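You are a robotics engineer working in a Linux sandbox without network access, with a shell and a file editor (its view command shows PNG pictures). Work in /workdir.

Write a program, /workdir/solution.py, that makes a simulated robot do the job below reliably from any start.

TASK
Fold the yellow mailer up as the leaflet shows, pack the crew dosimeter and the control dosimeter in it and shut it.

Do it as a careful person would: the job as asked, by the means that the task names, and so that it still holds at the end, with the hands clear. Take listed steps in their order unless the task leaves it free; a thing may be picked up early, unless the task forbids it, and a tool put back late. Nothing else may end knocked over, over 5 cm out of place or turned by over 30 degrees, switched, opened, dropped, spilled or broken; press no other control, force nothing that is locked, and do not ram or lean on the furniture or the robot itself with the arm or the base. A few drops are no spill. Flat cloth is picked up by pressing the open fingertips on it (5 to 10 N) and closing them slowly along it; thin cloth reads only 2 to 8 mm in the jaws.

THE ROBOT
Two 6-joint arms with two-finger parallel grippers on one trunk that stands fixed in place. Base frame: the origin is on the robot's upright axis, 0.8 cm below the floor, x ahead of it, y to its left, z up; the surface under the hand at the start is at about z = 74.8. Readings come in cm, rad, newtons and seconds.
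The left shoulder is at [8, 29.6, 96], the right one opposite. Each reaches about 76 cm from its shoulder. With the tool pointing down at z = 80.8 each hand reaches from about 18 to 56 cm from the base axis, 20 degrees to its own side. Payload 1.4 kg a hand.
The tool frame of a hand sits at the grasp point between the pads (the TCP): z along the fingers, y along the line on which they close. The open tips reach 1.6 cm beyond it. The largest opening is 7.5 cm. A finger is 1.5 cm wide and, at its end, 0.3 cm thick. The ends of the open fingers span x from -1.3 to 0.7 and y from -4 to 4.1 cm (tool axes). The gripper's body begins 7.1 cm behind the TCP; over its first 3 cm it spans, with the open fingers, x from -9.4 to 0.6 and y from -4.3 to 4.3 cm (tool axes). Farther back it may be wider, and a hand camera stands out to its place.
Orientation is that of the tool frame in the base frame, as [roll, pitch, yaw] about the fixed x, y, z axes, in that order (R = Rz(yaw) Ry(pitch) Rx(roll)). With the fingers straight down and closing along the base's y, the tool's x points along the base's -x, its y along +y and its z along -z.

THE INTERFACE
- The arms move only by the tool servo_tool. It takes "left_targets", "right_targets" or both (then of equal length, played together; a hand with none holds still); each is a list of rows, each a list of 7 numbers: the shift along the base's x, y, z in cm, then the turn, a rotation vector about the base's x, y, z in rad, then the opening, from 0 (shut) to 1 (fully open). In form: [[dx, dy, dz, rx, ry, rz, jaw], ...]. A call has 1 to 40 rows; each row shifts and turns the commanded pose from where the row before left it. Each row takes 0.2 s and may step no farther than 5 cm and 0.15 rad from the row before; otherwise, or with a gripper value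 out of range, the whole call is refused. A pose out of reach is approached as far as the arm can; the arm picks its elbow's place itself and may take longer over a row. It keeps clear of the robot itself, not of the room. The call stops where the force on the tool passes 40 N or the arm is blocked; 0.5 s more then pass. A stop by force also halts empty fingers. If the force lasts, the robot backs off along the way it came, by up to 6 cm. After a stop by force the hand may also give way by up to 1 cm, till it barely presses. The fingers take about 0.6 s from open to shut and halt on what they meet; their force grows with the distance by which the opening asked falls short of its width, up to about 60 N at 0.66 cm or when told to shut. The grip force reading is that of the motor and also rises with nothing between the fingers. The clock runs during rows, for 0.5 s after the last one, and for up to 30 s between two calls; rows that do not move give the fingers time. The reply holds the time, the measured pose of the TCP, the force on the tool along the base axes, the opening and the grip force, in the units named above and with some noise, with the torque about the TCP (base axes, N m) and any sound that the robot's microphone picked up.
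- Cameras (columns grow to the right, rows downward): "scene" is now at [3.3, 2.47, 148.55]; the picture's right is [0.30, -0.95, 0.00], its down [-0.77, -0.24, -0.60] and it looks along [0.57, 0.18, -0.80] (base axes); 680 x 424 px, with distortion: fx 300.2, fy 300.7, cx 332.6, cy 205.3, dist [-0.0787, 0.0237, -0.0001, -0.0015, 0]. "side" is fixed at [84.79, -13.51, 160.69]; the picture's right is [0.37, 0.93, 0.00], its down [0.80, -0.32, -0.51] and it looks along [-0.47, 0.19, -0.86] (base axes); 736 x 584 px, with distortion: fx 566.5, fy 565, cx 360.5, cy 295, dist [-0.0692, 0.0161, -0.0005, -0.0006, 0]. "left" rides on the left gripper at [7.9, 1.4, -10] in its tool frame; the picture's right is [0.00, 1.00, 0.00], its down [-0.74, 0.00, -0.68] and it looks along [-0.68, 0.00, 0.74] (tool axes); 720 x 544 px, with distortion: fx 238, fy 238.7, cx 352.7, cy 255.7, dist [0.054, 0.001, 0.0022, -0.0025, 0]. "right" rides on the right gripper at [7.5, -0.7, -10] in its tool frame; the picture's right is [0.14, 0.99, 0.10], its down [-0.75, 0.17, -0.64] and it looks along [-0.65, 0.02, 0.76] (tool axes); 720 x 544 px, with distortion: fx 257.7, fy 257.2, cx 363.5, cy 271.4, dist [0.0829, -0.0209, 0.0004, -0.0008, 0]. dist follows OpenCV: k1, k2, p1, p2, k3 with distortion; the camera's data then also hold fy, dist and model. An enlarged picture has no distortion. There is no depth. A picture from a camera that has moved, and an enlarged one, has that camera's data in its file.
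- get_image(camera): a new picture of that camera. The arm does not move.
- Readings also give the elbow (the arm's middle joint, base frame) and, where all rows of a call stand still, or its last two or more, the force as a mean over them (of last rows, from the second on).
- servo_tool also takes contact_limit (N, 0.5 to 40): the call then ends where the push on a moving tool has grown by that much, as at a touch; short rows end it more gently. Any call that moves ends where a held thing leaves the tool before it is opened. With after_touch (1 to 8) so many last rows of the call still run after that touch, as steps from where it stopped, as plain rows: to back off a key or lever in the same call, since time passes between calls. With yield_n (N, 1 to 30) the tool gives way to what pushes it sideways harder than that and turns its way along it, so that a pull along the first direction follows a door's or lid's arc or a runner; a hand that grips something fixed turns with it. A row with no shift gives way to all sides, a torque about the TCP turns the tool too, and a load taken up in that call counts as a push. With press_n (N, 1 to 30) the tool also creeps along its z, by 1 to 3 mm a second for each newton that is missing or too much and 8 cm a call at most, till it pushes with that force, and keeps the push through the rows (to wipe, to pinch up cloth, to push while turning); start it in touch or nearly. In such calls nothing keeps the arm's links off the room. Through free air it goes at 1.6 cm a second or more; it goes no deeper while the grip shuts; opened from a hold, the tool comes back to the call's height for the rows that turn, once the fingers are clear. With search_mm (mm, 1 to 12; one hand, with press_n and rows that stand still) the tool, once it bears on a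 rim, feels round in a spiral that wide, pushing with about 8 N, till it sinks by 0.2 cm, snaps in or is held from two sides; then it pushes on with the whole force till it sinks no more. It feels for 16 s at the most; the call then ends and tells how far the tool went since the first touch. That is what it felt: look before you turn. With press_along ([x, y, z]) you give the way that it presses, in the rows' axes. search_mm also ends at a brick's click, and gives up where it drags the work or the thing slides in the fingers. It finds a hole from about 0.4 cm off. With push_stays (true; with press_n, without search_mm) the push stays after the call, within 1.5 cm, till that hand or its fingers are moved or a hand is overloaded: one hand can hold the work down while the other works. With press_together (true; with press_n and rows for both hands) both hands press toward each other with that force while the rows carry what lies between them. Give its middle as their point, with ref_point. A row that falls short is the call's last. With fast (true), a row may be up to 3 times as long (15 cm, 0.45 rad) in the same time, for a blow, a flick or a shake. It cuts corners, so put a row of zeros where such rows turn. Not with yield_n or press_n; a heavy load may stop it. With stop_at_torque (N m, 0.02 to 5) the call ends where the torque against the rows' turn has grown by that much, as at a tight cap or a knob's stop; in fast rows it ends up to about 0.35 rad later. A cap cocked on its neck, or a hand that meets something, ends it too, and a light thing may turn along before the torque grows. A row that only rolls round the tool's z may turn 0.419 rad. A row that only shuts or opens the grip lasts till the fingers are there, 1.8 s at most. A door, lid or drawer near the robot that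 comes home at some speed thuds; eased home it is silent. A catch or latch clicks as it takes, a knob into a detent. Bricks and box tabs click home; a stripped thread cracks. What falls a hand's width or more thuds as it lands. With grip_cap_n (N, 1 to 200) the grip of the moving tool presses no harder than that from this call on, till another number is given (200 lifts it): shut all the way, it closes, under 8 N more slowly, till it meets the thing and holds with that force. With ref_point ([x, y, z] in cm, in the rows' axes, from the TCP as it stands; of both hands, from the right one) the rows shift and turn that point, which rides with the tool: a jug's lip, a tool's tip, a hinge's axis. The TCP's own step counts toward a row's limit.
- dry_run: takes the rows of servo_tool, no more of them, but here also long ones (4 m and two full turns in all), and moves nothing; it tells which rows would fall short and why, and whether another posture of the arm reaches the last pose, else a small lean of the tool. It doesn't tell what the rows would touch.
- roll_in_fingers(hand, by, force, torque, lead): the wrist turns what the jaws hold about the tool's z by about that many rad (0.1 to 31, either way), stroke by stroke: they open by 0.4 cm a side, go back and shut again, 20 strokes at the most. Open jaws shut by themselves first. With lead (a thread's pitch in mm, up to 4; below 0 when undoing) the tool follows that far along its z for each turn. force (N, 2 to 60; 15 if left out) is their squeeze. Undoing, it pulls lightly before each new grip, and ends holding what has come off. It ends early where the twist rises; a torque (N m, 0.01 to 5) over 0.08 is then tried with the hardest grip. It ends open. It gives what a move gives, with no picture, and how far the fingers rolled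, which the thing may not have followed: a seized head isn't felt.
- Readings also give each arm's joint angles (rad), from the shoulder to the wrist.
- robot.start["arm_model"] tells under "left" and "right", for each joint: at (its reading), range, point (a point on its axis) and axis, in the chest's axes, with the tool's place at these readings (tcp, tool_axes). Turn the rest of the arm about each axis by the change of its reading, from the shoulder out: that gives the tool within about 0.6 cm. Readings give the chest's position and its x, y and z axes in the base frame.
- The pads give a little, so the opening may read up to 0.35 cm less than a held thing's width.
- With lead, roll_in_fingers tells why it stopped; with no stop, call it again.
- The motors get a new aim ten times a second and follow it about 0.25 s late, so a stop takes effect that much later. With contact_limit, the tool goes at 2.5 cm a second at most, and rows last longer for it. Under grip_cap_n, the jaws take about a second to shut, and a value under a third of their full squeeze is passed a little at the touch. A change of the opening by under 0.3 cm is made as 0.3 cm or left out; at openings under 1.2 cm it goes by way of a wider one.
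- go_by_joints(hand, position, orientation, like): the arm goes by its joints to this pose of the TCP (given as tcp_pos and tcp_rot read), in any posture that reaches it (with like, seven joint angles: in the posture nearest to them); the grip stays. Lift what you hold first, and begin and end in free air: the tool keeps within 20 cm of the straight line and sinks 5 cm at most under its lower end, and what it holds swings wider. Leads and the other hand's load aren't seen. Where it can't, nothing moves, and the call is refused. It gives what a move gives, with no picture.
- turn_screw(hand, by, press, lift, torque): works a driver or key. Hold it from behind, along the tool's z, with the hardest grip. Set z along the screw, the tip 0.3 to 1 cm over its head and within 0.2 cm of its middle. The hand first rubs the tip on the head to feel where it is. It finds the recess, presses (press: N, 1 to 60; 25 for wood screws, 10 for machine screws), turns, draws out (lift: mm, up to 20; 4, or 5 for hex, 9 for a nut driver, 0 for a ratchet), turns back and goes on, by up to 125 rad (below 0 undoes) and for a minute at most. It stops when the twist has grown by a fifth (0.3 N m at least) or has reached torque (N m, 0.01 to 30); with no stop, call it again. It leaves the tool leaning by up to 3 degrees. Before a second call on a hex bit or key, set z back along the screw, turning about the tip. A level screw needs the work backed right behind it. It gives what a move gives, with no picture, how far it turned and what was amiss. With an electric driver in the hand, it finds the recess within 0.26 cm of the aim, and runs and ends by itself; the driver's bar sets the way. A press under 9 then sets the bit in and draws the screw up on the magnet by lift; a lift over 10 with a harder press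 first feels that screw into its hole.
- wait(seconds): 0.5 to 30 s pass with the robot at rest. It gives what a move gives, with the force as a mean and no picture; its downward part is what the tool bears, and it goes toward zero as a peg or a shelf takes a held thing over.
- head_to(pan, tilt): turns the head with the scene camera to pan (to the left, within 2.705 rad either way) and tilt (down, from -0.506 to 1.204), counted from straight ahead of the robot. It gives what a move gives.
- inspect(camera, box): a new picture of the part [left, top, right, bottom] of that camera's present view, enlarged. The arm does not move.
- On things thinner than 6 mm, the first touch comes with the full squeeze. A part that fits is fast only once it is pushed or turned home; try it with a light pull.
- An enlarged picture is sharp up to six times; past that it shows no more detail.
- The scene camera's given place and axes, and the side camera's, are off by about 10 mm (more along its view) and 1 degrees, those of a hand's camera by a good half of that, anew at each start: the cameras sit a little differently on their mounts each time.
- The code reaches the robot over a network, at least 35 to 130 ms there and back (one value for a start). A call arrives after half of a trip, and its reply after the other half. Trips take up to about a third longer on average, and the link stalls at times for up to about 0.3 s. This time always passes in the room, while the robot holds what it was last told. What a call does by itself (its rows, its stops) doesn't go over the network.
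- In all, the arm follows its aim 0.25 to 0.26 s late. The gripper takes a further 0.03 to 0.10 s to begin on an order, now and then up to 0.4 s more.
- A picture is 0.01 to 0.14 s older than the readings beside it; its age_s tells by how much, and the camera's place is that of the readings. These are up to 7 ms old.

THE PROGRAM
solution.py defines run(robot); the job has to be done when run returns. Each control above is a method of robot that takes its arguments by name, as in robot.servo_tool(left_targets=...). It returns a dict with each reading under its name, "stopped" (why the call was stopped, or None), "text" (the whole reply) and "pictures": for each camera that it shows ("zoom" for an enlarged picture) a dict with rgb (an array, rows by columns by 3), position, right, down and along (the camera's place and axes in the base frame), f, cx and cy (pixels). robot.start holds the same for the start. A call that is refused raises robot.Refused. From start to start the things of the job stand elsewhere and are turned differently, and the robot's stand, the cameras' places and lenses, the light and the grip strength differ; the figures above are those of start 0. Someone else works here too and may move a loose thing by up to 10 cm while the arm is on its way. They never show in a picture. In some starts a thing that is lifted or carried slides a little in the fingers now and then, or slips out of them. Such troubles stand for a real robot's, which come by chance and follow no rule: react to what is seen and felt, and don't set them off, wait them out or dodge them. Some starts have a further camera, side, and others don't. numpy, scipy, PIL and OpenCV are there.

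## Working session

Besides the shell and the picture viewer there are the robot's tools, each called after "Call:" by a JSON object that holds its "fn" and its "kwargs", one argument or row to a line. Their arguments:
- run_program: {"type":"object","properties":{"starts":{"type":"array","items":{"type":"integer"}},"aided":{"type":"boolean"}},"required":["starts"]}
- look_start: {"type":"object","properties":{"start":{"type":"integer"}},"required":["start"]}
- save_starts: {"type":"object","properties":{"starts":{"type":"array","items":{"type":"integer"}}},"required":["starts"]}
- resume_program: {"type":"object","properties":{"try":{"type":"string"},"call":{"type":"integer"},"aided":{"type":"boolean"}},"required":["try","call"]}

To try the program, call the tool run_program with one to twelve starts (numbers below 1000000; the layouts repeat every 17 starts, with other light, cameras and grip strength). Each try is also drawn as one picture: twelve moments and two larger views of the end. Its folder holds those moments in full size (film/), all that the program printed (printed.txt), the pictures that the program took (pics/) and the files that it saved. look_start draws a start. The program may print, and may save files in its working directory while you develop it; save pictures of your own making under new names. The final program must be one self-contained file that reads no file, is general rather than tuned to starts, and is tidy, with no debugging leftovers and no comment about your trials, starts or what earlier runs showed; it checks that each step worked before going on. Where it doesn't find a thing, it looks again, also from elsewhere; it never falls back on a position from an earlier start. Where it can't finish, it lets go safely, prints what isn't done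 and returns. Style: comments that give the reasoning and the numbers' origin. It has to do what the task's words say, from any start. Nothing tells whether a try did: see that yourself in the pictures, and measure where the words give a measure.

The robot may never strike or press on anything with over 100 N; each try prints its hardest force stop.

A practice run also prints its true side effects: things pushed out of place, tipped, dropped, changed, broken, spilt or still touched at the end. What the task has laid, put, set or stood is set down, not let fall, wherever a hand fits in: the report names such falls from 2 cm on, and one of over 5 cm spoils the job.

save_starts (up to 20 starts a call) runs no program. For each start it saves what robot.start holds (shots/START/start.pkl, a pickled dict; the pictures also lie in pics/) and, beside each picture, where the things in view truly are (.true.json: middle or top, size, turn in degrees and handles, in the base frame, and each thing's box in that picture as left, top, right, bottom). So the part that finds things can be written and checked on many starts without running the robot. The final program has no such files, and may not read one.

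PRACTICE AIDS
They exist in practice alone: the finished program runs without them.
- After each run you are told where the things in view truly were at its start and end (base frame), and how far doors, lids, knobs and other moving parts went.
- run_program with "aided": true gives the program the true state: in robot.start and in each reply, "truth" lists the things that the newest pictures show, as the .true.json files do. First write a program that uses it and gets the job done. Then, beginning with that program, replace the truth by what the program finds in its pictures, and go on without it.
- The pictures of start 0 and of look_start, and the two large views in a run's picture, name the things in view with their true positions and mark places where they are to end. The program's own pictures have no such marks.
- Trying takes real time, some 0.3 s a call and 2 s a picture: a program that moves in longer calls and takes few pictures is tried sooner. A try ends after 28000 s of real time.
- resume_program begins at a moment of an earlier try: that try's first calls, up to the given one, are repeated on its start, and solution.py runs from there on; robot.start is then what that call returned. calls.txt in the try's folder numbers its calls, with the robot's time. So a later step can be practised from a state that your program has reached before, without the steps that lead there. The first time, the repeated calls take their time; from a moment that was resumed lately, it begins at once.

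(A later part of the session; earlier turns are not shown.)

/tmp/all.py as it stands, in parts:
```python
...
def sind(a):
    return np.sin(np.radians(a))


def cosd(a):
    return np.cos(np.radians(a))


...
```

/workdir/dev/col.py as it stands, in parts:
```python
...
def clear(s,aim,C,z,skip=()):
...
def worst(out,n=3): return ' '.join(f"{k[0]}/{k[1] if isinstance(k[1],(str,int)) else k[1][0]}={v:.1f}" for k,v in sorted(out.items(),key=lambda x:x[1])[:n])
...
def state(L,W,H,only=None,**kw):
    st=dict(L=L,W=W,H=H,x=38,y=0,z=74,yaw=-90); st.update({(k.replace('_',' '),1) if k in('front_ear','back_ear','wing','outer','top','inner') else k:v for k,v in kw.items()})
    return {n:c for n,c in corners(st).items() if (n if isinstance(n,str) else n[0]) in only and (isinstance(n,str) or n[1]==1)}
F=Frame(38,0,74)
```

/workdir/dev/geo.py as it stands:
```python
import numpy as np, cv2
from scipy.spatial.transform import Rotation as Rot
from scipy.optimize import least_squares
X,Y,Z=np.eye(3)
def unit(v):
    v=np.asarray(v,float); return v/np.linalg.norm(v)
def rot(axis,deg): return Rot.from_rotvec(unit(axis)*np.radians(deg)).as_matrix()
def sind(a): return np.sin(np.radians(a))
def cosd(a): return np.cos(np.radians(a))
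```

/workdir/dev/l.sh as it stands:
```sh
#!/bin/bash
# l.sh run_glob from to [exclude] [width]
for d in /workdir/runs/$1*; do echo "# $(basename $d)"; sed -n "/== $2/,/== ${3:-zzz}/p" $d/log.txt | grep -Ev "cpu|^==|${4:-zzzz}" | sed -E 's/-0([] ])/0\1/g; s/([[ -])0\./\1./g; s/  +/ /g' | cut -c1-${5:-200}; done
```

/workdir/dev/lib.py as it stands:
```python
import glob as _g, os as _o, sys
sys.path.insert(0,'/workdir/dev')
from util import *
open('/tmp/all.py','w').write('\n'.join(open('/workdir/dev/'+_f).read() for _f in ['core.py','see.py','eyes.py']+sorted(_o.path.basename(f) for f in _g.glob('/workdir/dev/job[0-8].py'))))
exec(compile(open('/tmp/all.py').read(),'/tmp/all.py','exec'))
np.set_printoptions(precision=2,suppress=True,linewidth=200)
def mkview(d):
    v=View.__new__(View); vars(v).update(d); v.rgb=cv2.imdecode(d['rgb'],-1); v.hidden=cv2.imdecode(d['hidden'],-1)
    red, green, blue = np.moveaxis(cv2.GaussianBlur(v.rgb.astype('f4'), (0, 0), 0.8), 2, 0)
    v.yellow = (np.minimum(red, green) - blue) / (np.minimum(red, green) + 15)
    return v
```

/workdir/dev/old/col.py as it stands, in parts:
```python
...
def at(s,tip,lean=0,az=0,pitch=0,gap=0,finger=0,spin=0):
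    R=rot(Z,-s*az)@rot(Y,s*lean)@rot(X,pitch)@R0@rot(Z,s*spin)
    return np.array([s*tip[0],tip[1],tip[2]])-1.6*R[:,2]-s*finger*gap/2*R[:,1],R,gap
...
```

```bash
cd /workdir/dev && for r in 35 55; do ./l.sh 068_start$r fold_ears-1 roll_side-1 'take_front:(7|9)|pinch|withdraw|fold_ears:(15|18|19|21)' 400 | sed -E 's/ (lid|tuck)=-?[0-9]( |$)/ /g; s/ [lr]fe=[0-9]+//g; s/ F=(8[89]|9[01])//g; s/ 7[2-5]\.[0-9]\]/]/g' | cut -c1-170; done; for d in ../runs/06[78]*; do echo -n "$(basename $d) "; sed -n '/== raise_side-1/,/== roll/p' $d/log.txt | grep -E "nudge_back" | sed -E 's/.*( B=[0-9]+).*/\1/;t;s/.*/ ?/' | tr '\n' ' '; echo; done
```

```text
# 068_start35
 LOOK take_front:5 [346 421] [37.7 5.5] -92/0 F=81 B=73 lid=17 rbe=93 TRUE [38.2 5.2] -93/0 F=61 tuck=5
291 take_front:12 r e[.5 -.1 -.1] F[0 -1 2] g0.19 :: [37.6 5.6] -91/0 B=80 rbe=92
 LOOK take_front:13 [236 244] [37.6 6.0] -91/0 B=79 lid=11 rbe=93 TRUE [37.6 5.6] -91/0 B=80 rbe=92
299 fold_ears:16 l e[-.2 .0 .2] F[-1 0 0] :: [37.6 5.6] -91/0 B=80 lbe=153 rbe=92
325 fold_ears:20 l e[.2 .1 .2] F[0 0 -1] :: [37.6 5.6] -91/0 B=80 lbe=92 rbe=92
 LOOK fold_ears:23 [231 239] [37.6 5.9] -91/0 B=80 lid=10 lbe=94 rbe=93 TRUE [37.6 5.6] -91/0 B=80 lbe=92 rbe=92
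333 raise_side:4 r e[-.1 -.6 -.9] F[-1 1 0] g0.19 l e[.1 .0 .4] F[-1 -1 1] :: [37.1 5.2 76.5] -91/16 F=74 B=80 lO=2 rbe=92
335 raise_side:5 l e[.3 .6 .0] F[1 3 -1] :: [37.3 4.5 76.4] -92/15 F=75 B=80 lbe=92 lO=3 rbe=92
337 raise_side:6 r e[.1 -1.0 -.1] F[0 -1 3] g0.19 l e[.3 .4 .0] F[0 0 -2] :: [37.3 4.5] -92/0 B=80 lbe=92 lO=13 lT=9 lI=8 rbe=92
343 raise_side:8 l e[.2 .1 .1] F[1 1 0] :: [37.3 4.5] -92/0 lbe=92 lO=80 lT=6 lI=6 rbe=92
346 raise_side:9 l e[.0 -.2 .3] F[-1 -1 0] :: [37.3 4.5] -92/0 B=80 lO=42 rbe=92
349 nudge_back:7 l e[.1 -.1 .4] F[2 0 0] :: [37.3 4.6] -92/0 lbe=92 rbe=92
351 nudge_back:8 l e[-.1 -.1 .4] F[-2 1 1] :: [37.3 4.6] -92/0 B=89 lbe=92 rbe=92
354 nudge_back:9 l e[.2 -.2 .2] F[1 0 0] :: [37.2 4.6] -92/0 B=89 lbe=92 lO=42 rbe=92
 LOOK raise_side:13 [223 236] [37.2 4.8] -91/0 B=89 lid=10 lbe=94 lO=41 lT=5 rbe=93 TRUE [37.2 4.6] -92/0 B=89 lbe=92 lO=42 rbe=92
# 068_start55
 LOOK take_front:5 [331 425] [39.7 -.4] -91/0 F=83 B=71 lid=16 rbe=93 TRUE [40.8 .7] -91/0 rbe=92
259 take_front:12 r e[.4 .3 -.0] F[0 1 0] g0.17 :: [40.2 1.1] -89/0 F=87 B=78 rbe=92
 LOOK take_front:13 [254 267] [39.8 .0] -90/0 B=77 lid=10 rbe=93 TRUE [40.2 1.1] -89/0 F=87 B=78 rbe=92
267 fold_ears:16 l e[-.8 .0 -.2] F[-1 1 1] :: [40.2 1.1] -89/0 B=58 lbe=133 rbe=92
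293 fold_ears:20 l e[-.3 .1 -.5] F[1 0 0] :: [40.2 1.0] -89/0 B=62 lbe=79 rbe=92
 LOOK fold_ears:23 [246 283] [39.7 -.0] -90/0 B=65 tuck=5 lbe=79 rbe=93 TRUE [40.2 1.1] -89/0 B=62 lbe=79 rbe=92
302 raise_side:4 r e[-.6 -.3 -.9] F[0 0 -1] g0.17 l e[-.2 .2 -.0] F[2 0 0] :: [39.4 .6] -89/15 F=75 B=62 lbe=79 rbe=92
304 raise_side:5 l e[.0 .3 -.5] F[3 2 -2] :: [39.4 .0] -89/14 F=76 B=62 lbe=79 lO=2 rbe=92
305 raise_side:6 r e[-.2 -.8 -.1] F[0 -1 5] g0.17 l e[-.0 .3 -.5] F[2 1 -1] :: [39.5 -.1] -89/0 B=63 lbe=79 lO=12 lT=8 lI=7 rbe=92
311 raise_side:8 l e[-.4 .1 -.5] F[1 1 0] :: [39.5 -.1] -89/0 lbe=85 lO=80 lT=6 lI=6 rbe=92
314 raise_side:9 l e[-.2 -.2 -.1] F[-1 -2 0] :: [39.5 .0] -89/0 B=63 lbe=79 lO=42 rbe=92
317 nudge_back:7 l e[-.3 -.2 -.1] F[0 1 0] :: [39.6 .0] -90/0 lbe=79 rbe=92
320 nudge_back:8 l e[-.3 -.1 -.0] F[-1 0 1] :: [39.6 .0] -89/0 lbe=79 rbe=92
323 nudge_back:9 l e[-.1 -.3 -.2] F[1 0 0] :: [39.6 .0] -89/0 B=62 lbe=79 lO=42 rbe=92
 LOOK raise_side:13 [237 274] [39.1 -1.0] -91/0 B=64 tuck=5 lbe=79 lO=40 lT=6 rbe=93 TRUE [39.6 .0] -89/0 B=62 lbe=79 lO=42 rbe=92
067_start34 
067_start37 
067_start39 
067_start42 
068_start35  ?  B=89  B=89 
068_start36  ?  ?  B=88 
068_start40  ?  ?  B=87 
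068_start41  B=80  ?  B=86 
068_start43  ?  ?  B=87 
068_start44  B=80  ?  B=88 
068_start45  B=80  ?  B=87 
068_start55  ?  ?  B=62 
```

```bash
cd /workdir/dev && for d in ../runs/06[78]*; do echo -n "$(basename $d) "; grep -E "fold_ears:16" $d/log.txt | sed -E 's/-0([] ])/0\1/g; s/([[ -])0\./\1./g; s/^[0-9]+ fold_ears:16//; s/:: \[[^]]*\] \S+//; s/ (lid|tuck|F|[lr]fe)=-?[0-9]+//g' | tr '\n' '|'; python3 -c "
import pickle;j=list(pickle.load(open('$d/check.pkl','rb')).values())[6][1]['job'];print([round(float(j['box'][k]),1) for k in 'LWH'],j['home'])"; done; python3 - <<'E'
from col import *
for L,W,H in ((15.8,12.8,5.7),(18.4,11.8,4.9)):
  for a in (24,64,84,104,124,144,164):
    r=.46*W-1.6; z,pitch,spin=(np.interp(a,(70,160),e) for e in ((1,1.5),(25,36),(15,30)))
    u,v=r*cosd(a)+.4*sind(a),r*sind(a)-.6*cosd(a)
    aim=F.at(1,(L/2-.22+u,W/2-v,z),46,pitch,spin)
    C=state(L,W,H,('back','lid','wing','back ear','front','front ear'),back=85,lid=8,front=89,back_ear=a)
    print(a,worst(clear(1,aim,C,74,[('tip',('back ear',1))]),5))
E
```

```text
067_start34  r e[-.2 -.0 .0] F[-1 0 2]  B=81 rbe=158| l e[-.3 .4 .0] F[-2 0 2]  B=82 lbe=153 rbe=95|[19.1, 12.0, 5.0] (39, 0)
067_start37  r e[-.3 -.2 -.0] F[0 -1 1]  B=81 rbe=149| l e[-.2 -.0 .1] F[0 1 0]  B=81 lbe=152 rbe=88|[18.1, 11.5, 4.9] (39, 0)
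067_start39  r e[-.2 -.1 -.2] F[0 0 0]  B=79 rbe=147| l e[-.3 .3 .2] F[-1 0 2]  B=78 lbe=141 rbe=88|[16.8, 11.0, 5.2] (39, 0)
067_start42  r e[-.3 -.1 -.1] F[-1 0 1]  B=81 rbe=154| l e[-.4 .1 -.3] F[-1 1 0]  B=63 lbe=144 rbe=92|[17.4, 12.5, 5.8] (42, 0)
068_start35  r e[-.2 -.1 -.0] F[0 0 1]  B=80 rbe=154| l e[-.2 .0 .2] F[-1 0 0]  B=80 lbe=153 rbe=92|[16.1, 12.2, 5.6] (37, 6)
068_start36  r e[-.1 .1 .3] F[0 -1 0]  B=79 rbe=158| l e[-.2 .1 .1] F[-1 1 2]  B=80 lbe=154 rbe=94|[16.3, 12.9, 5.2] (39, 0)
068_start40  r e[-.5 -.1 -.5] F[-1 -1 0]  B=63 rbe=133| l e[-.3 -.0 -.5] F[-1 0 0]  B=60 lbe=140 rbe=79|[16.6, 12.7, 5.0] (39, 0)
068_start41  r e[-.1 -.3 .3] F[0 -1 0]  B=79 rbe=149| l e[-.2 -.0 -.1] F[0 1 0]  B=81 lbe=156 rbe=88|[18.2, 12.4, 4.9] (39, 0)
068_start43  r e[-.4 -.2 .0] F[-1 0 2]  B=80 rbe=150| l e[-.4 .3 .1] F[-1 1 2]  B=79 lbe=149 rbe=89|[16.6, 12.8, 5.1] (39, 0)
068_start44  r e[-.2 .1 -.2] F[-1 0 1]  B=81 rbe=158| l e[-.5 -.0 .1] F[0 0 -2]  B=82 lbe=151 rbe=94|[17.4, 12.8, 5.6] (39, 0)
068_start45  r e[-.2 -.1 -.7] F[-3 0 0]  B=61 rbe=139| l e[-.1 -.0 -.3] F[0 1 1]  B=80 lbe=153 rbe=82|[18.4, 11.5, 5.1] (42, 0)
068_start55  r e[-.3 -.0 -.2] F[-1 0 1]  B=81 rbe=155| l e[-.8 .0 -.2] F[-1 1 1]  B=58 lbe=133 rbe=92|[15.8, 12.8, 5.7] (39, 0)
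24 finger/back ear=0.4 finger/table=1.7 body/table=2.8 cam/front ear=3.5 tip/back=4.0
64 finger/back ear=0.4 finger/table=1.7 body/table=2.8 cam/front ear=3.2 body/wing=3.8
84 finger/back ear=0.9 finger/table=1.8 body/table=2.7 cam/front ear=3.1 body/wing=3.3
104 finger/back ear=1.3 finger/table=1.9 body/front ear=2.5 body/table=2.7 body/wing=2.7
124 body/front ear=1.6 finger/back ear=1.8 finger/table=2.0 body/wing=2.1 body/table=2.6
144 body/wing=1.4 finger/back ear=1.4 body/front ear=1.9 cam/front=2.0 finger/table=2.0
164 body/wing=0.5 finger/back ear=0.8 cam/front=1.0 finger/back=1.1 tip/back=1.3
24 finger/back ear=0.4 finger/table=1.7 body/table=2.8 tip/back=3.6 cam/front ear=4.1
64 finger/back ear=0.4 finger/table=1.7 body/table=2.8 tip/back=3.5 body/wing=4.0
84 finger/back ear=0.9 finger/table=1.8 body/table=2.7 tip/back=3.5 body/wing=3.5
104 finger/back ear=1.3 finger/table=1.9 body/front ear=2.4 body/table=2.7 finger/front ear=2.9
124 body/front ear=1.4 finger/back ear=1.8 finger/table=2.0 body/wing=2.4 body/table=2.6
144 body/front ear=1.2 finger/back ear=1.4 body/wing=1.6 finger/table=2.0 finger/back=2.1
164 finger/back ear=0.8 body/wing=0.8 finger/back=1.1 tip/back=1.2 finger/wing=1.5
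```

```bash
cd /workdir/dev && wc -l *.py && cat core.py
```

```text
    28 aid.py
    60 an_f.py
    30 an_g.py
    23 an_k.py
    89 base.py
    44 col.py
   207 core.py
     4 dos.py
     4 ed.py
   107 eyes.py
     9 geo.py
    98 harness.py
   450 job0.py
   139 job1.py
   194 job2.py
    37 job3.py
    45 kin.py
    11 lib.py
    11 lk.py
    11 m.py
    18 mk.py
    42 mock.py
    35 model.py
    45 p1.py
    53 p2.py
   290 see.py
    59 steps.py
    10 t_dos.py
    20 t_map.py
    20 util.py
    22 x_touch.py
  2215 total
"""Folds the yellow mailer, packs both dosimeters in it and shuts it.

Lengths are in cm, forces in N and angles in degrees, except the joints' (rad).
A hand, and the mailer's end that it works on, is named by a sign s: +1 right, -1 left.
"""
import re
from collections import namedtuple
from contextlib import suppress
from itertools import product

import cv2
import numpy as np
from scipy.optimize import least_squares
from scipy.spatial.transform import Rotation

X, Y, Z = np.eye(3)
SIDES = LEFT, RIGHT = -1, 1
HAND = {LEFT: 'left', RIGHT: 'right'}


class Failed(Exception):
    """A step did not work."""


def require(condition, otherwise):
    if not condition:
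        raise Failed(otherwise)


def unit(v):
    return np.asarray(v, float) / np.linalg.norm(v)


def sind(a):
    return np.sin(np.radians(a))


def cosd(a):
    return np.cos(np.radians(a))


def wrap(a):
    return (a + 180) % 360 - 180


def turn(rotvec):
    return cv2.Rodrigues(np.asarray(rotvec, float))[0]


def rotvec(R):
    return Rotation.from_matrix(R).as_rotvec()


def rot(axis, degrees):
    return turn(unit(axis) * np.radians(degrees))


# ---------------------------------------------------------------- the arms

# Links and joint ranges are those of robot.start['arm_model'].
UPPER, FORE, KINK, WRIST, ASIDE, TOOL = 26.4, 25.22, 0.240, 7.39, 4.4, 16.63
RANGE = np.array([[-2.583, 3.019], [-1.536, 2.059], [0.035, 3.054],
                  [-1.536, 1.536], [0.035, 3.107], [-2.059, 2.059]])
STIFFNESS = np.array([80, 80, 80, 10, 10, 10.])  # N m for each rad that a joint lags its command
TIP = 1.6  # from the TCP to the fingertips
FULL_GRIP = 200  # the grip cap that means none

# Where the TCP is to be, how wide the jaws are, and with what force the fingertips push there.
Aim = namedtuple('Aim', 'pos rot gap push', defaults=(0., np.zeros(3)))


def moved(aim, shift):
    return aim._replace(pos=aim.pos + shift)


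def between(a, b, share):
    return Aim(a.pos + share * (b.pos - a.pos), turn(share * rotvec(b.rot @ a.rot.T)) @ a.rot, a.gap + share * (b.gap - a.gap))


def shoulder(s):
    return np.array([6., -30. * s, 96.])


def joints_for(s, pos, R):
    """The joint angles for a pose of the TCP, or None where it is too far."""
    x, _, z = R.T
    wrist = pos - ASIDE * x - TOOL * z - shoulder(s)
    out = unit(wrist * [1, 1, 0])
    across = np.cross(Z, out)
    link = unit(z - across * (z @ across))
    r, h = (wrist - WRIST * link) @ out - 2, (wrist - WRIST * link)[2]
    span = np.hypot(r, h)
    if not 3 < span < UPPER + FORE:
        return None
    upper = np.arctan2(h, r) + np.arccos((UPPER ** 2 + span ** 2 - FORE ** 2) / (2 * UPPER * span))
    fore = np.arctan2(h - UPPER * np.sin(upper), r - UPPER * np.cos(upper))
    bend = (fore - np.arctan2(link[2], link @ out) - KINK + np.pi) % (2 * np.pi) - np.pi
    x0 = np.cross(across, link)
    return np.array([s * np.arctan2(out[1], out[0]), np.pi / 2 - upper, upper - fore + KINK, bend,
                     np.pi / 2 - s * np.arcsin(z @ across), s * np.arctan2(np.cross(x0, x) @ z, x0 @ x)])


def arm_at(s, q):
    """The TCP's pose, the Jacobian and the joints' places for these joint angles."""
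    out = np.array([np.cos(q[0]), s * np.sin(q[0]), 0])
    across = np.cross(Z, out)
    slopes = np.pi / 2 - np.cumsum([q[1], q[2] - KINK, q[3] + KINK])
    upper, fore, link = (np.cos(a) * out + np.sin(a) * Z for a in slopes)
    places = np.cumsum([shoulder(s), 2 * out, UPPER * upper, FORE * fore, WRIST * link, 0 * Z], axis=0)
    x0 = np.cross(across, link)
    z = np.sin(q[4]) * link + s * np.cos(q[4]) * across
    x = np.cos(q[5]) * x0 + s * np.sin(q[5]) * np.cross(z, x0)
    pos = places[-1] + ASIDE * x + TOOL * z
    axes = np.array([s * Z, across, across, across, s * x0, s * z])
    return pos, np.c_[x, np.cross(z, x), z], np.r_[np.cross(axes, pos - places).T, axes.T], places


def leeway(s, aim):
    """How far (rad) the joint nearest to its end is from it; below 0 out of reach."""
    q = joints_for(s, aim.pos, aim.rot)
    return -1 if q is None else min(np.minimum(q - RANGE[:, 0], RANGE[:, 1] - q).min(), q[2] - KINK)


def reachable(s, aims):
    """The first of these aims that leaves room for the joints' offsets (up to 0.07 rad) and for a push, or else the best."""
    return max(aims, key=lambda aim: min(leeway(s, aim), 0.14))


def sag(q):
    """Elbow and wrist bend past their motors, by up to 0.9 and 0.7 degrees, as the weight beyond reaches out."""
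    return np.radians([0, 0, 0.9 * np.sin(q[1] + q[2] - KINK), 0.7 * np.sin(q[1] + q[2] + q[3]), 0, 0])


class Rig:
    """The two arms, moved and read in true poses: the joints' offsets are taken out both ways."""

    def __init__(self, robot):
        self.robot, self.reply = robot, robot.start
        self.clicks = 0
        self.offsets = {s: np.zeros(6) for s in SIDES}
        self.sent = {s: self.reading(s) for s in SIDES}
        self.aim = {s: self.pose(s) for s in SIDES}

    def reading(self, s):
        R = Rotation.from_euler('xyz', self.reply[HAND[s] + '_tcp_rot']).as_matrix()
        gap = float(np.clip(self.reply[HAND[s] + '_finger_gap'], 0, 7.5))
        return Aim(np.array(self.reply[HAND[s] + '_tcp_pos'], float), R, gap)

    def joints(self, s):
        q = joints_for(s, *self.reading(s)[:2])
        if q is None:
            raise Failed(f'the {HAND[s]} arm is at the end of its reach')
        return q + self.offsets[s] + sag(q)

    def pose(self, s):
        return Aim(*arm_at(s, self.joints(s))[:2], self.reading(s).gap)

    def tip(self, s):
        pose = self.pose(s)
        return pose.pos + TIP * pose.rot[:, 2]

    def force(self, s):
        return np.array(self.reply[HAND[s] + '_contact_force'], float)

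    def command(self, s, aim):
        """The joints are springs, so a push is asked for by commanding each past its place by torque / stiffness."""
        q = joints_for(s, aim.pos, aim.rot)
        if q is None:
            raise Failed(f'a place is out of the {HAND[s]} hand\'s reach')
        torque = arm_at(s, q)[2].T @ np.r_[aim.push, np.cross(TIP * aim.rot[:, 2], aim.push)] / 100
        return Aim(*arm_at(s, q - self.offsets[s] - sag(q) + torque / STIFFNESS)[:2], aim.gap)

    def move(self, paths, speed=12, hold=0., **options):
        """Takes each hand through its aims, the hands in step, at speed cm/s; then stays for hold seconds."""
        paths = {s: [path] if isinstance(path, Aim) else path for s, path in paths.items()}
        stages = [{s: path[min(i, len(path) - 1)] for s, path in paths.items()} for i in range(max(map(len, paths.values())))]
        track, stage_of = [{s: self.sent[s] for s in paths}], []
        for i, stage in enumerate(stages):
            legs = {s: (track[-1][s], self.command(s, aim)) for s, aim in stage.items()}
            n = 1 + int(max(max(np.linalg.norm(b.pos - a.pos) / (0.2 * speed), np.linalg.norm(rotvec(b.rot @ a.rot.T)) / 0.13,
                                abs(b.gap - a.gap) / 2.3) for a, b in legs.values()))
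            shares = [*np.arange(1, n + 1) / n] + [1] * round(hold / 0.2) * (stage is stages[-1])
            track += [{s: between(a, b, t) for s, (a, b) in legs.items()} for t in shares]
            stage_of += [i] * len(shares)
        for first in range(0, len(stage_of), 40):
            part = track[first:first + 41]
            rows = {HAND[s] + '_targets': [[*(b[s].pos - a[s].pos), *rotvec(b[s].rot @ a[s].rot.T), np.clip(b[s].gap / 7.5, 0, 1)]
                                           for a, b in zip(part, part[1:])] for s in paths}
            self.reply = self.robot.servo_tool(**{k: np.array(v).tolist() for k, v in rows.items()}, **options)
            self.sent.update(part[-1])
            self.clicks += self.reply['text'].count('click')
            stopped = self.reply['stopped']
            if stopped or 'out of reach' in self.reply['text']:
                # The robot then counts further rows from where the hands really are.
                halted = SIDES if stopped else paths
                self.sent.update({s: self.reading(s)._replace(gap=self.sent[s].gap) for s in halted})
                if stopped and 'left the tool' in stopped:  # card that gives way counts as lost, too: the caller judges
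                    row = first + int((re.findall(r'row (\d+)', self.reply['text']) or [1])[0]) - 1
                    rest = [{**self.aim, **stage} for stage in stages[stage_of[min(row, len(stage_of) - 1)]:]]
                    return self.move({s: [stage[s] for stage in rest] for s in SIDES}, speed, hold, **options)
                self.aim.update({s: self.pose(s)._replace(gap=self.sent[s].gap) for s in halted})
                raise Failed(f'a move fell short ({stopped or "out of reach"})')
        self.aim.update(stages[-1])

    def wait(self, seconds):
        self.reply = self.robot.wait(seconds=seconds)
```

```bash
cd /workdir/dev && cat job0.py
```

```text
# ---------------------------------------------------------------- the job

TABLE = 74.5  # a first guess at the table's height, from the robot's description
CARD = 0.06  # the jaws read 0.1 or more on the card, and 0 when squeezed shut on nothing
SET = 12  # seconds for which a bend is held: the crease then keeps about 0.6 of it, so square takes 150 degrees
# How much the entries of the mailer's state may change between two looks, and what is added once its walls stand.
PLACE = dict(x=1.5, y=1.5, yaw=5)
STANDING = dict(PLACE, front=3, back=6, lid=8, tuck=8)


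class Frame:
    """Places (u, v, z) from a point on the table: u toward the side s, v away from the robot, z up."""

    def __init__(self, x, y, z, yaw=-90):
        self.origin, self.axes = np.array([x, y, z], float), rot(Z, yaw)

    def point(self, s, place):
        return self.origin + self.axes @ (np.array([s, 1, 1]) * place)

    def place(self, s, point):
        return (point - self.origin) @ self.axes * [s, 1, 1]

    def swung(self, pivot, degrees):
        """This frame with its z tipped toward the robot, about a crease that runs along u through the pivot."""
        frame = Frame(*self.origin)
        frame.axes = self.axes @ rot(X, degrees)
        frame.origin += (self.axes - frame.axes) @ pivot
        return frame

    def at(self, s, place, lean=0, pitch=0, spin=0, gap=0, finger=0, push=(0, 0, 0)):
        """The aim that has hand s's fingertips at a place; with finger +1 the inner one, with -1 the outer one.

        At no angles the fingers point down and close along u, the camera on the robot's side. lean tips the hand's
        body outward and pitch toward the robot; spin turns it about the fingers, at -90 with the camera outward.
        The steps choose these angles to keep the fingers' 10 cm wide roots and the camera clear of standing card,
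        of the other hand and of the robot's beam, within the wrist's range.
        """
        R = self.axes @ rot(Y, s * lean) @ rot(X, pitch) @ np.c_[-Y, -X, -Z] @ rot(Z, s * spin)
        pos = self.point(s, place) - TIP * R[:, 2] - s * finger * gap / 2 * R[:, 1]
        return Aim(pos, R, gap, self.point(s, push) - self.origin)


def outward(angle):
    """The way along a flap that is raised by that angle about a crease along v."""
    return np.array([cosd(angle), 0, sind(angle)])


def forward(angle):
    """The way along a flap that is tipped by that angle from upright toward the robot."""
    return np.array([0, -sind(angle), cosd(angle)])


def polar(u, v, r, angle, behind=0):
    """The place r out on a flap that is hinged at u and raised by that angle, or so far behind its outer face."""
    return (u, v, 0.1) + r * outward(angle) + behind * np.array([sind(angle), 0, max(-cosd(angle), 0)])


class Job:
    """The steps of the job. Each ends by checking its result, and can be begun again where it has failed."""

    def __init__(self, robot):
        self.robot, self.rig = robot, Rig(robot)
        self.eyes = Eyes(self.rig)
        self.box = dict(L=17.2, W=11.9, H=5.2, z=TABLE)  # a mailer of middling size, till this one is measured
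        self.views = []  # the pictures of the last look
        self.table = self.hue = None  # the free table on the map; the card's green / red
        self.lane = self.lid_side = None  # where the flat blank is to lie, and at which hand its lid points there
        self.home = None  # where the mailer is to stand after that
        self.holder = None  # the hand that holds the mailer, and by which part
        self.halves = None  # the half of the box for each dosimeter

    @property
    def sizes(self):
        return self.box['L'], self.box['W'], self.box['H']

    def frame(self, turned=0):
        return Frame(self.box['x'], self.box['y'], self.box['z'] - 0.1, self.box['yaw'] + turned)

    def parked(self, s):
        """Out of the head camera's view of the table."""
        return Frame(24, 0, 0).at(s, (48, 0, 94))

    def aside(self, s):
        """Out of the head camera's view of the mailer."""
        return Frame(32, 0, self.box['z']).at(s, (36, 0, 14), 15)

    def eased(self, s):
        """The aim at which a hand that pushes stays where it is and pushes no more."""
        return self.rig.aim[s]._replace(pos=self.rig.pose(s).pos, push=0 * Z)

    def lifted(self, s, by):
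        return [self.eased(s), moved(self.eased(s), by * Z)]

    def bear(self, aims, force):
        """Lowers the hands from these aims till each presses with most of that force; gives the shift each needed."""
        shifts = dict.fromkeys(aims, 0 * Z)
        for _ in range(5):
            pressing = {s: moved(aim, shifts[s])._replace(push=-force * Z) for s, aim in aims.items()}
            self.rig.move(pressing, speed=4, hold=0.4)
            light = [s for s in aims if self.rig.force(s)[2] < 0.7 * force]
            if not light:
                return shifts
            shifts.update({s: shifts[s] - 0.3 * Z for s in light})
        raise Failed('a fingertip finds nothing to press on')

    def pin(self, s, frame, u, force, lean, over):
        """Holds the flat card down with a fingertip, hard enough for the friction to beat the other hand's push."""
        self.rig.move({s: [frame.at(s, (u, 0, z), lean) for z in (over, 1.3)]})
        self.bear({s: frame.at(s, (u, 0, 0.4), lean)}, force)

    def pinch(self, s, path, force, part):
        self.rig.move({s: path}, speed=8, hold=1, grip_cap_n=force)
        require(self.holds(s), f'the {part} is not in the jaws')

    def holds(self, s):
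        return CARD < self.rig.reading(s).gap < 1

    def withdraw(self, s):
        """Opens a hand and draws it back along its fingers."""
        free = self.eased(s)._replace(gap=max(3, self.rig.reading(s).gap))
        back = reachable(s, [moved(free, by * (0.12 * Z - free.rot[:, 2])) for by in (8, 6, 4, 0)])
        self.rig.move({s: [self.eased(s), free, back, self.aside(s)]}, hold=0.2)

    def let_go(self):
        if self.holder:
            self.withdraw(self.holder[0])
        self.holder = None

    def stand_back(self):
        """Takes both hands off the work, the one that holds it last."""
        for s in sorted(SIDES, key=lambda s: s in (self.holder or ())):
            for _ in range(3):
                with suppress(Failed, self.robot.Refused):
                    self.withdraw(s)
                    break
        self.holder = None

    def look(self, doubts, expected=None, scan=None, hand=None):
        """Measures the entries of the mailer's state that doubts names, starting from what is expected of them.

        scan gives, for flaps that may stand quite otherwise, the angles to try. A hand's camera may help.
        """
        state, scan = {**self.box, **(expected or {})}, scan or {}
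        for wide in False, True:
            if wide:  # it is not where it should be
                state = find_mailer(self.eyes.scene(), state, doubts, state['yaw'] + np.arange(-60, 61, 6))
            points = np.vstack([*corners(state).values(), *corners({**state, **dict.fromkeys(scan, 0)}).values()])
            middle = (points.min(0) + points.max(0)) / 2
            self.views = [self.eyes.scene(middle, np.linalg.norm(points - middle, axis=1).max() + 4)]
            self.views += [self.eyes.hand(hand)] if hand else []
            for name, angles in scan.items():
                state[name] = max(angles, key=lambda a: sum(view.overlap({**state, name: a}) for view in self.views)
                                  - abs(a - state[name]))
            found = fit(self.views, state, doubts, (24, 16, 10, 6, 3))[0]
            hits, seen = self.views[0].support(found, 2.5)
            if hits > max(25, 0.55 * seen):
                self.box = found
                return found
        raise Failed('the mailer does not look as it should')

    # ------------------------------------------------------------ getting ready

    def survey(self):
        """Finds the blank and the table, and uses the blank's outline to calibrate the arms and the cameras."""
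        rig, eyes, doubts = self.rig, self.eyes, dict(PLACE, L=1.5, W=1, H=0.5)

        def lies_there():
            view = eyes.scene(middle, 30)
            view.pos, view.axes = view.shifted(shift)
            hits, seen = view.support(box)
            return hits > max(150, 0.7 * seen)

        rig.move({s: self.parked(s) for s in SIDES}, speed=22)
        for pan in 0, 0.05, 0.3, -0.3:
            self.robot.head_to(pan=pan, tilt=1.05)
            rig.wait(0.5)
            whole = eyes.scene()
            whole.doubt = (0.01, 0.01)
            box = find_mailer(whole, self.box, doubts, range(-180, 180, 6))
            middle = corners(box)['back'].mean(0)
            zoom = eyes.scene(middle, 30)
            box, (shift,) = fit([zoom], box, doubts, (10, 6, 3, 2))
            if lies_there():
                sightings = [self.sight(s, box) for s in SIDES]
                if lies_there() and min(map(len, sightings)) >= 4:
                    break
        else:
            raise Failed('the flat mailer is not made out')
        self.box = eyes.calibrate(box, (zoom, relative(box, *zoom.shifted(shift))), sum(sightings, []))
        whole = eyes.scene()
        self.table = find_table(whole, self.box) & (abs(PLAN[..., 1] - middle[1]) < 56)
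        card = from_above(whole, whole.rgb, box['z'])[drawn(corners(self.box).values()) > 0]
        red, green, _ = np.median(card, axis=0) + 8
        self.hue = green / red

    def sight(self, s, box):
        """Pictures of the blank from a hand's camera, in postures like those that the work will use."""
        over, sightings = Frame(np.clip(box['x'], 36, 40), -s * np.clip(-s * box['y'], 0, 8), TABLE), []
        for place, angles in (((6, -2, 14), (0, 0, 0)), ((14, -4, 12), (45, 0, 0)), ((12, 0, 8), (36, 0, -90)),
                              ((4, 3, 14), (25, -12, -90)), ((4, 0, 10), (25, 35, -90)), ((-4, -4, 8), (0, 0, -45)),
                              ((5, 0, 7), (-20, 10, 0)), ((8, 0, 6), (0, 30, 0)), ((8, 0, 8), (48, 28, 30))):
            self.rig.move({s: over.at(s, place, *angles)}, speed=20, hold=0.4)
            view = self.eyes.hand(s)
            resection = self.eyes.resect(view, box)
            if resection:
                sightings.append((view, resection))
        self.rig.move({s: self.parked(s)}, speed=22, hold=0.4)
        return sightings

    def free(self, *ys):
        """From which x to which the table is free at all of these y: from its front edge to the leaflet."""
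        lines = self.table[:, [cell((0, y))[1] for y in ys]]
        return CELL * lines.argmax(0).max(), PLAN[-1, 0, 0] - CELL * lines[::-1].argmax(0).max()

    def dosimeter(self, name):
        """Finds a dosimeter on the table; if need be with the arms elsewhere, since they may hide it."""
        def find(view):
            return find_dosimeter(view, name, self.table, self.box['z'], self.hue)

        for stance in None, self.parked, self.aside:
            if stance:
                self.rig.move({s: stance(s) for s in SIDES}, speed=20, hold=0.4)
            brick = find(self.eyes.scene())
            brick = brick and find(self.eyes.scene(brick.foot, 13))
            for s in SIDES if stance else ():
                brick = brick or find(self.eyes.hand(s))
            if brick:
                return brick
        raise Failed(f'the {name} dosimeter is not seen')

    def shove(self, brick, goal):
        """Slides a dosimeter over the table with a fingertip on its top, leaning the hand as far as the reach needs."""
        s = 1 if brick.foot[1] + goal[1] < 0 else -1
        way = np.array([*goal, brick.foot[2]]) - brick.foot

        def at(share, z, push=0 * Z):
            foot = brick.foot + share * way
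            back = shoulder(s) - foot
            frame = Frame(*foot, np.degrees(np.arctan2(s * back[1], s * back[0])))
            lean = np.interp(np.hypot(*back[:2]), (35, 70), (10, 58))
            return frame.at(s, (0, 0, THICK + z), lean)._replace(push=push)

        self.rig.move({s: [at(0, 7), at(0, 1.2)]}, speed=18)
        z = 0.2 + self.bear({s: at(0, 0.2)}, 5)[s][2]
        self.rig.move({s: [at(t, z, 2 * unit(way) - 5 * Z) for t in np.linspace(0.1, 1, 6)]}, speed=7)
        self.rig.move({s: self.lifted(s, 6) + [self.parked(s)]}, speed=18, hold=0.2)

    def underway(self, gone, turned):
        """The flat blank's state at these shares of its way and of its turn into the lane, about its back crease."""
        box = self.box
        yaws = [box['yaw'] + t * wrap(self.lane[2] - box['yaw']) for t in (0, 1, turned)]
        first, last, now = (rot(Z, yaw)[:2, 1] * box['W'] / 2 for yaw in yaws)
        x, y = (1 - gone) * (first + [box['x'], box['y']]) + gone * (last + self.lane[:2]) - now
        return {**box, 'x': x, 'y': y, 'yaw': yaws[2]}

    def make_room(self):
        """Chooses where to work, and slides the dosimeters out of the way of card and hands."""
        box = self.look(PLACE)

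        def cost(place):
            # Both hands reach best 39 ahead. The floor has to lie on the table, and the hands need 11 behind it.
            x, y = place
            return (max(0, self.free(y - 8, y + 8)[0] + box['W'] / 2 + 1 - x) + 0.3 * abs(x - 39) + 0.15 * abs(y)
                    + max(0, x + box['W'] / 2 + 11 - self.free(y - 22, y + 22)[1]))

        self.home = min(product(range(37, 47), range(-6, 7)), key=cost)
        lanes = {s: (max(35, self.free(10 * s, -30 * s)[0] + 5), 4 * s, 90 + 90 * s) for s in SIDES}
        s = min(SIDES, key=lambda s: abs(wrap(lanes[s][2] - box['yaw'])) + 15 * lanes[s][0])
        self.lane, self.lid_side = lanes[s], s
        rings = [ring for t in np.linspace(0, 1, 12) for ring in corners(self.underway(t, t)).values()]
        # Where the palms come down near the table: at the blank's ends, and later at both side flaps.
        for x, left, right in (self.lane[0], 26 * s, -39 * s), (self.home[0], self.home[1] + 32, self.home[1] - 32):
            rings.append([(x - 5, left), (x + 10, left), (x + 10, right), (x - 5, right)])
        rings.append([self.home + 21 * np.array([cosd(a), sind(a)]) for a in range(0, 360, 15)])
        clear = depth_in(drawn(rings) == 0) - 5.5  # half of a dosimeter's diagonal
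        reach = np.hypot(PLAN[..., 0] - 6, abs(PLAN[..., 1]) - 30)
        spots = PLAN[(clear > 2) & (depth_in(self.table) > 7) & (reach > 26) & (reach < 62)]
        for name in 'crew', 'control':
            for tries_left in range(4, -1, -1):
                brick = self.dosimeter(name)
                if clear[cell(brick.foot)] > 0:
                    break
                require(tries_left and len(spots), f'the {name} dosimeter is in the way')
                self.shove(brick, spots[np.linalg.norm(spots - brick.foot[:2], axis=1).argmin()])
            spots = spots[np.linalg.norm(spots - brick.foot[:2], axis=1) > 11]

    def slide(self):
        """Drags the blank into its lane with a fingertip of each hand, turning it by at most 60 degrees a stroke."""
        rig, (L, W, H) = self.rig, self.sizes
        spots = np.array([(x, y, 0) for x in range(-18, 19, 2) for y in range(-10, 26, 2)
                          if (abs(x) < L / 2 - 2.5 and 2.5 - W / 2 - H < y < 1.5 * W + H - 1)
                          or (abs(y) < W / 2 - 2 and abs(x) < L / 2 + H)])

        def at(s, i, z, force=0):
            # The card's friction on the table is 0.4 of the push.
            push = force * (0.4 * unit(tips[s][i] - tips[s][i - 1]) - Z)
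            return Frame(*tips[s][i]).at(s, z * Z, 10, 10)._replace(push=push)

        box = self.look(PLACE)
        for _ in range(7):
            miss = abs(wrap(self.lane[2] - box['yaw']))
            if miss < 6 and np.hypot(box['x'] - self.lane[0], box['y'] - self.lane[1]) < 1.7:
                return
            states = [self.underway(t, t / np.ceil(miss / 60 + 0.01)) for t in np.linspace(0, 1, 7)]
            paths = np.array([spots @ rot(Z, state['yaw']).T + [state[k] for k in 'xyz'] for state in states])
            # The best pair of spots stays on the table and within reach, with room between the hands.
            on_table = paths[..., 0] - max(33, self.free(-15, 15)[0] + 2)
            left, right = (np.minimum(on_table, 47 - np.linalg.norm((paths - shoulder(s))[..., :2], axis=2)).min(0)
                           for s in SIDES)
            apart = (paths[:, :, None, 1] - paths[:, None, :, 1]).min(0)
            score = np.minimum(np.minimum.outer(left, right), 0.7 * (apart - 14))
            tips = {s: paths[:, i] for s, i in zip(SIDES, np.unravel_index(score.argmax(), score.shape))}
            rig.move({s: [at(s, 0, 7), at(s, 0, 1.2)] for s in SIDES}, speed=20)
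            shifts = self.bear({s: at(s, 0, 0.2) for s in SIDES}, 5)
            rig.move({s: [moved(at(s, i, 0.2, 5), shifts[s]) for i in range(1, 7)] for s in SIDES}, speed=7)
            rig.move({s: self.lifted(s, 5) + [self.aside(s)] for s in SIDES}, speed=18, hold=0.2)
            box = self.look(PLACE, states[-1])
        raise Failed('the blank does not slide into place')

    # ------------------------------------------------------------ front and back wall
    # The blank lies with its lid toward hand s. Flat card gives no grip, and a fresh crease is too stiff to start
    # by a short flap's edge. So the long lid end is started first, and then levers the front wall off the table.

    def look_at_walls(self):
        return self.look(dict(PLACE, front=8, back=8, lid=5, tuck=5), dict(tilt=0, front=0, back=0),
                         scan=dict(back=range(0, 91, 15), front=(0, 30, 60)))

    def start_lid(self):
        """Pins the back wall and pushes a fingertip up along the tuck flap's edge, till that stays off the table."""
        rig, (_, W, H), s = self.rig, self.sizes, self.lid_side

        def edge(a):
            return polar(W / 2 + H, 0, W - 0.2, a) + (H - 0.55) * outward(1.4 * a) - 0.1 * Z

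        def at(shift, push=0 * Z, a=0):
            # The finger stays square to the card, within the angle of friction, so that the edge does not slip off.
            return frame.at(s, edge(a) + shift, lean - 1.05 * a, push=push)

        self.pin(-s, self.frame(90 * s), -W / 2 - 1.5, 12, 25, over=4)
        for lean in -5, -9, -2, -12, -7:
            frame = self.frame(90 * s)
            rig.move({s: [at(1.2 * X + 4 * Z), at(1.2 * X + 1.2 * Z)]}, speed=15)
            rig.move({s: [at(1.2 * X, -3 * Z), at(-0.8 * X, (-3, 0, -3)), at(-0.8 * X, (-5, 0, -2.5))]}, speed=4)
            touch = frame.place(s, rig.tip(s)) - edge(0)
            rig.move({s: [at(touch, 1.5 * Z - (4 if a else 5) * outward(a), a) for a in range(0, 25, 3)]}, speed=8)
            rig.move({s: [at(touch + X + Z, a=24), self.aside(s)]}, hold=0.2)
            box = self.look(dict(PLACE, lid=5, tuck=5))
            if corners(box)['tuck'][:, 2].max() > box['z'] + 0.9:
                return rig.move({-s: self.lifted(-s, 2)})
        raise Failed('the edge of the tuck flap does not come up')

    def raise_back(self):
        """Takes the tuck flap and pulls the back wall up by it, while the other hand pins the floor."""
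        rig, (_, W, H), s = self.rig, self.sizes, self.lid_side
        frame = self.frame(90 * s)

        def at(beyond, a, lean, gap=0, push=0 * Z):
            return frame.at(s, polar(W / 2, 0, 2 * H + W - 0.75 + beyond, a), lean, gap=gap, finger=-1, push=push)

        def pull(a, force=0):
            return reachable(s, [at(-3.2, a, np.clip(88 - a, low, 58), 0, force * outward(a)) for low in (12, 18, 24)])

        self.pin(-s, frame, 0.5, 14, 35, over=2)
        u, _, z = frame.place(s, corners(self.box)['tuck'].mean(0))
        under = max(0, np.degrees(np.arctan2(z, u - W / 2)) - 7)
        rig.move({s: [at(3, under + 8, 55, 3), at(2, under + 2.5, 55, 3)]})
        if not under:
            # A finger that is pushed tip first over the table jams. So it feels for the table and goes in just above.
            rig.move({s: at(1.2, 0, 55, 3, -2 * Z)}, speed=4, hold=0.2)
            skim = (frame.place(s, rig.tip(s))[2] - 1.5 * sind(55) + 0.3) * Z
            rig.move({s: [moved(at(beyond, 0, 55, 3), skim) for beyond in (1.8, -1.6)]}, speed=5)
        steps = [(-2, max(under, 7), 58, 3), (-2.4, max(under + 3, 15), 60, 3), (-3.2, max(under + 6, 24), 60, 2)]
        rig.move({s: [at(*step) for step in steps]}, speed=8)
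        self.pinch(s, pull(steps[-1][1] + 1), 30, 'tuck flap')
        rig.move({s: [pull(a, 3) for a in range(35, 96, 10) if a > under]}, hold=2)
        # The crease keeps some 40 degrees, so lowering the lid again tips the floor up like a seesaw.
        rig.move({s: [pull(a) for a in (90, 80, 70, 60)]})
        rig.move({-s: self.lifted(-s, 2) + [frame.at(-s, (W / 2 + H + 4, 3, 4), 45), self.aside(-s)]})
        rig.move({s: [pull(a) for a in (50, 40, 30, 20, 11)]}, speed=10, hold=0.4)
        box = self.look(dict(PLACE, tilt=10, back=10, lid=8, tuck=10), dict(tilt=28, front=0, back=38, lid=0, tuck=20))
        require(box['tilt'] > 15, 'the front wall does not come off the table')

    def grip_wall(self, angle, tilt=0, out=2.3, gap=0):
        """The jaws on the front wall from beyond its edge, with the wall and the floor at these angles to the table."""
        s, W = -self.lid_side, self.box['W']
        place = polar(-W / 2, 3, W, tilt) + out * outward(angle)
        return self.frame(-90 * s).at(s, place, min(90 - angle, 57), gap=gap, push=-2 * Z * (tilt == 0))

    def take_wall(self):
        s, tilt = -self.lid_side, self.box['tilt']
        angle = tilt + self.box['front']
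        self.rig.move({s: [self.grip_wall(angle, tilt, out, 5) for out in (self.box['H'] + 4, 2.3)]})
        self.pinch(s, self.grip_wall(angle, tilt), 30, 'front wall')
        self.holder = s, 'wall'

    def fold_walls(self):
        """Takes the front wall and folds both walls well past upright, as they will spring back."""
        rig, (_, W, H), s = self.rig, self.sizes, self.lid_side
        front = self.grip_wall

        def back(a, lean, force=2, r=H + 1.5):
            return self.frame(90 * s).at(s, polar(W / 2, 3, r, a, 0.3), lean, push=force * outward(a + 90))

        if self.look_at_walls()['front'] < 25:
            if self.box['back'] < 10:
                self.start_lid()
            self.raise_back()
            self.take_wall()
            free, tilt = rig.aim[s]._replace(gap=2), self.box['tilt']
            rig.move({s: [free, moved(free, self.frame(90 * s).axes @ (7 * s, 0, 2.8))]}, speed=8)
            rig.move({-s: [front(tilt + 12, 0.7 * tilt), front(52, 0.4 * tilt), front(65, 3)]}, speed=8)
        else:
            self.take_wall()
        rig.move({-s: [front(a) for a in range(80, 123, 7) if leeway(-s, front(a)) > 0.1]}, speed=8)
        rig.move({-s: front(98)}, speed=8)
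        require(self.holds(-s), 'the front wall has slipped from the jaws')
        under_lid = [back(18, 62, 0, 2 * H + W - 4.5), back(32, 62, 0, H + 6.5), back(55, 62, 0, H + 3)]
        rig.move({s: under_lid + [back(75, 60, 1.5)]}, speed=8)
        bowing = [front(a) for a in (90, 72, 60, 50, 40)]  # out of the lid's way
        rig.move({s: [back(90, 55), back(110, 45), back(130, 38)], -s: bowing}, speed=7)
        rig.move({s: [back(145, 32), back(158, 30, 3)]}, speed=6)
        rig.wait(SET)
        easing = [back(a, lean, 0) for a, lean in ((155, 32), (140, 36), (120, 42), (100, 50), (80, 50))]
        rig.move({s: easing + [back(35, 45, 0, 12), self.aside(s)]}, speed=10)
        rig.move({-s: [front(a) for a in (55, 75, 90)]}, speed=8, hold=0.2)
        box = self.look(dict(STANDING, front=5, back=8), dict(tilt=0, front=88, back=85, lid=8, tuck=3),
                        scan=dict(back=(40, 62, 85)))
        require(box['back'] > 70, 'the back wall does not stay up')

    def turn_round(self):
        """Turns the mailer by its front wall till that faces the robot, or as far as the wrist goes."""
        if not self.holder:
            self.look(dict(STANDING, front=15), dict(front=58))
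            self.take_wall()
        rig, s, box = self.rig, -self.lid_side, self.box
        grip, origin, whole = self.eased(s), self.frame().origin, wrap(-90 - box['yaw'])

        def at(t, angle):
            R = rot(Z, t * angle)
            return Aim(origin + R @ (grip.pos - origin) + [*t * (self.home - origin[:2]), 0.5], R @ grip.rot)

        angle = max((a for a in np.linspace(0, whole, 51) if not a or leeway(s, at(1, a)) > 0.12), key=abs)
        rig.move({s: [at(t, angle) for t in np.linspace(0, 1, 7)]}, speed=10)
        free = rig.aim[s]._replace(gap=5)
        rig.move({s: [free, moved(free, 6 * Z), self.aside(s)]}, hold=0.2)
        self.holder = None
        expected = dict(x=self.home[0], y=self.home[1], yaw=box['yaw'] + angle, front=58)
        box = self.look(dict(STANDING, front=10, back=3), expected)
        require(abs(wrap(box['yaw'] + 90)) < 35, 'the mailer has not turned with the hand')
```

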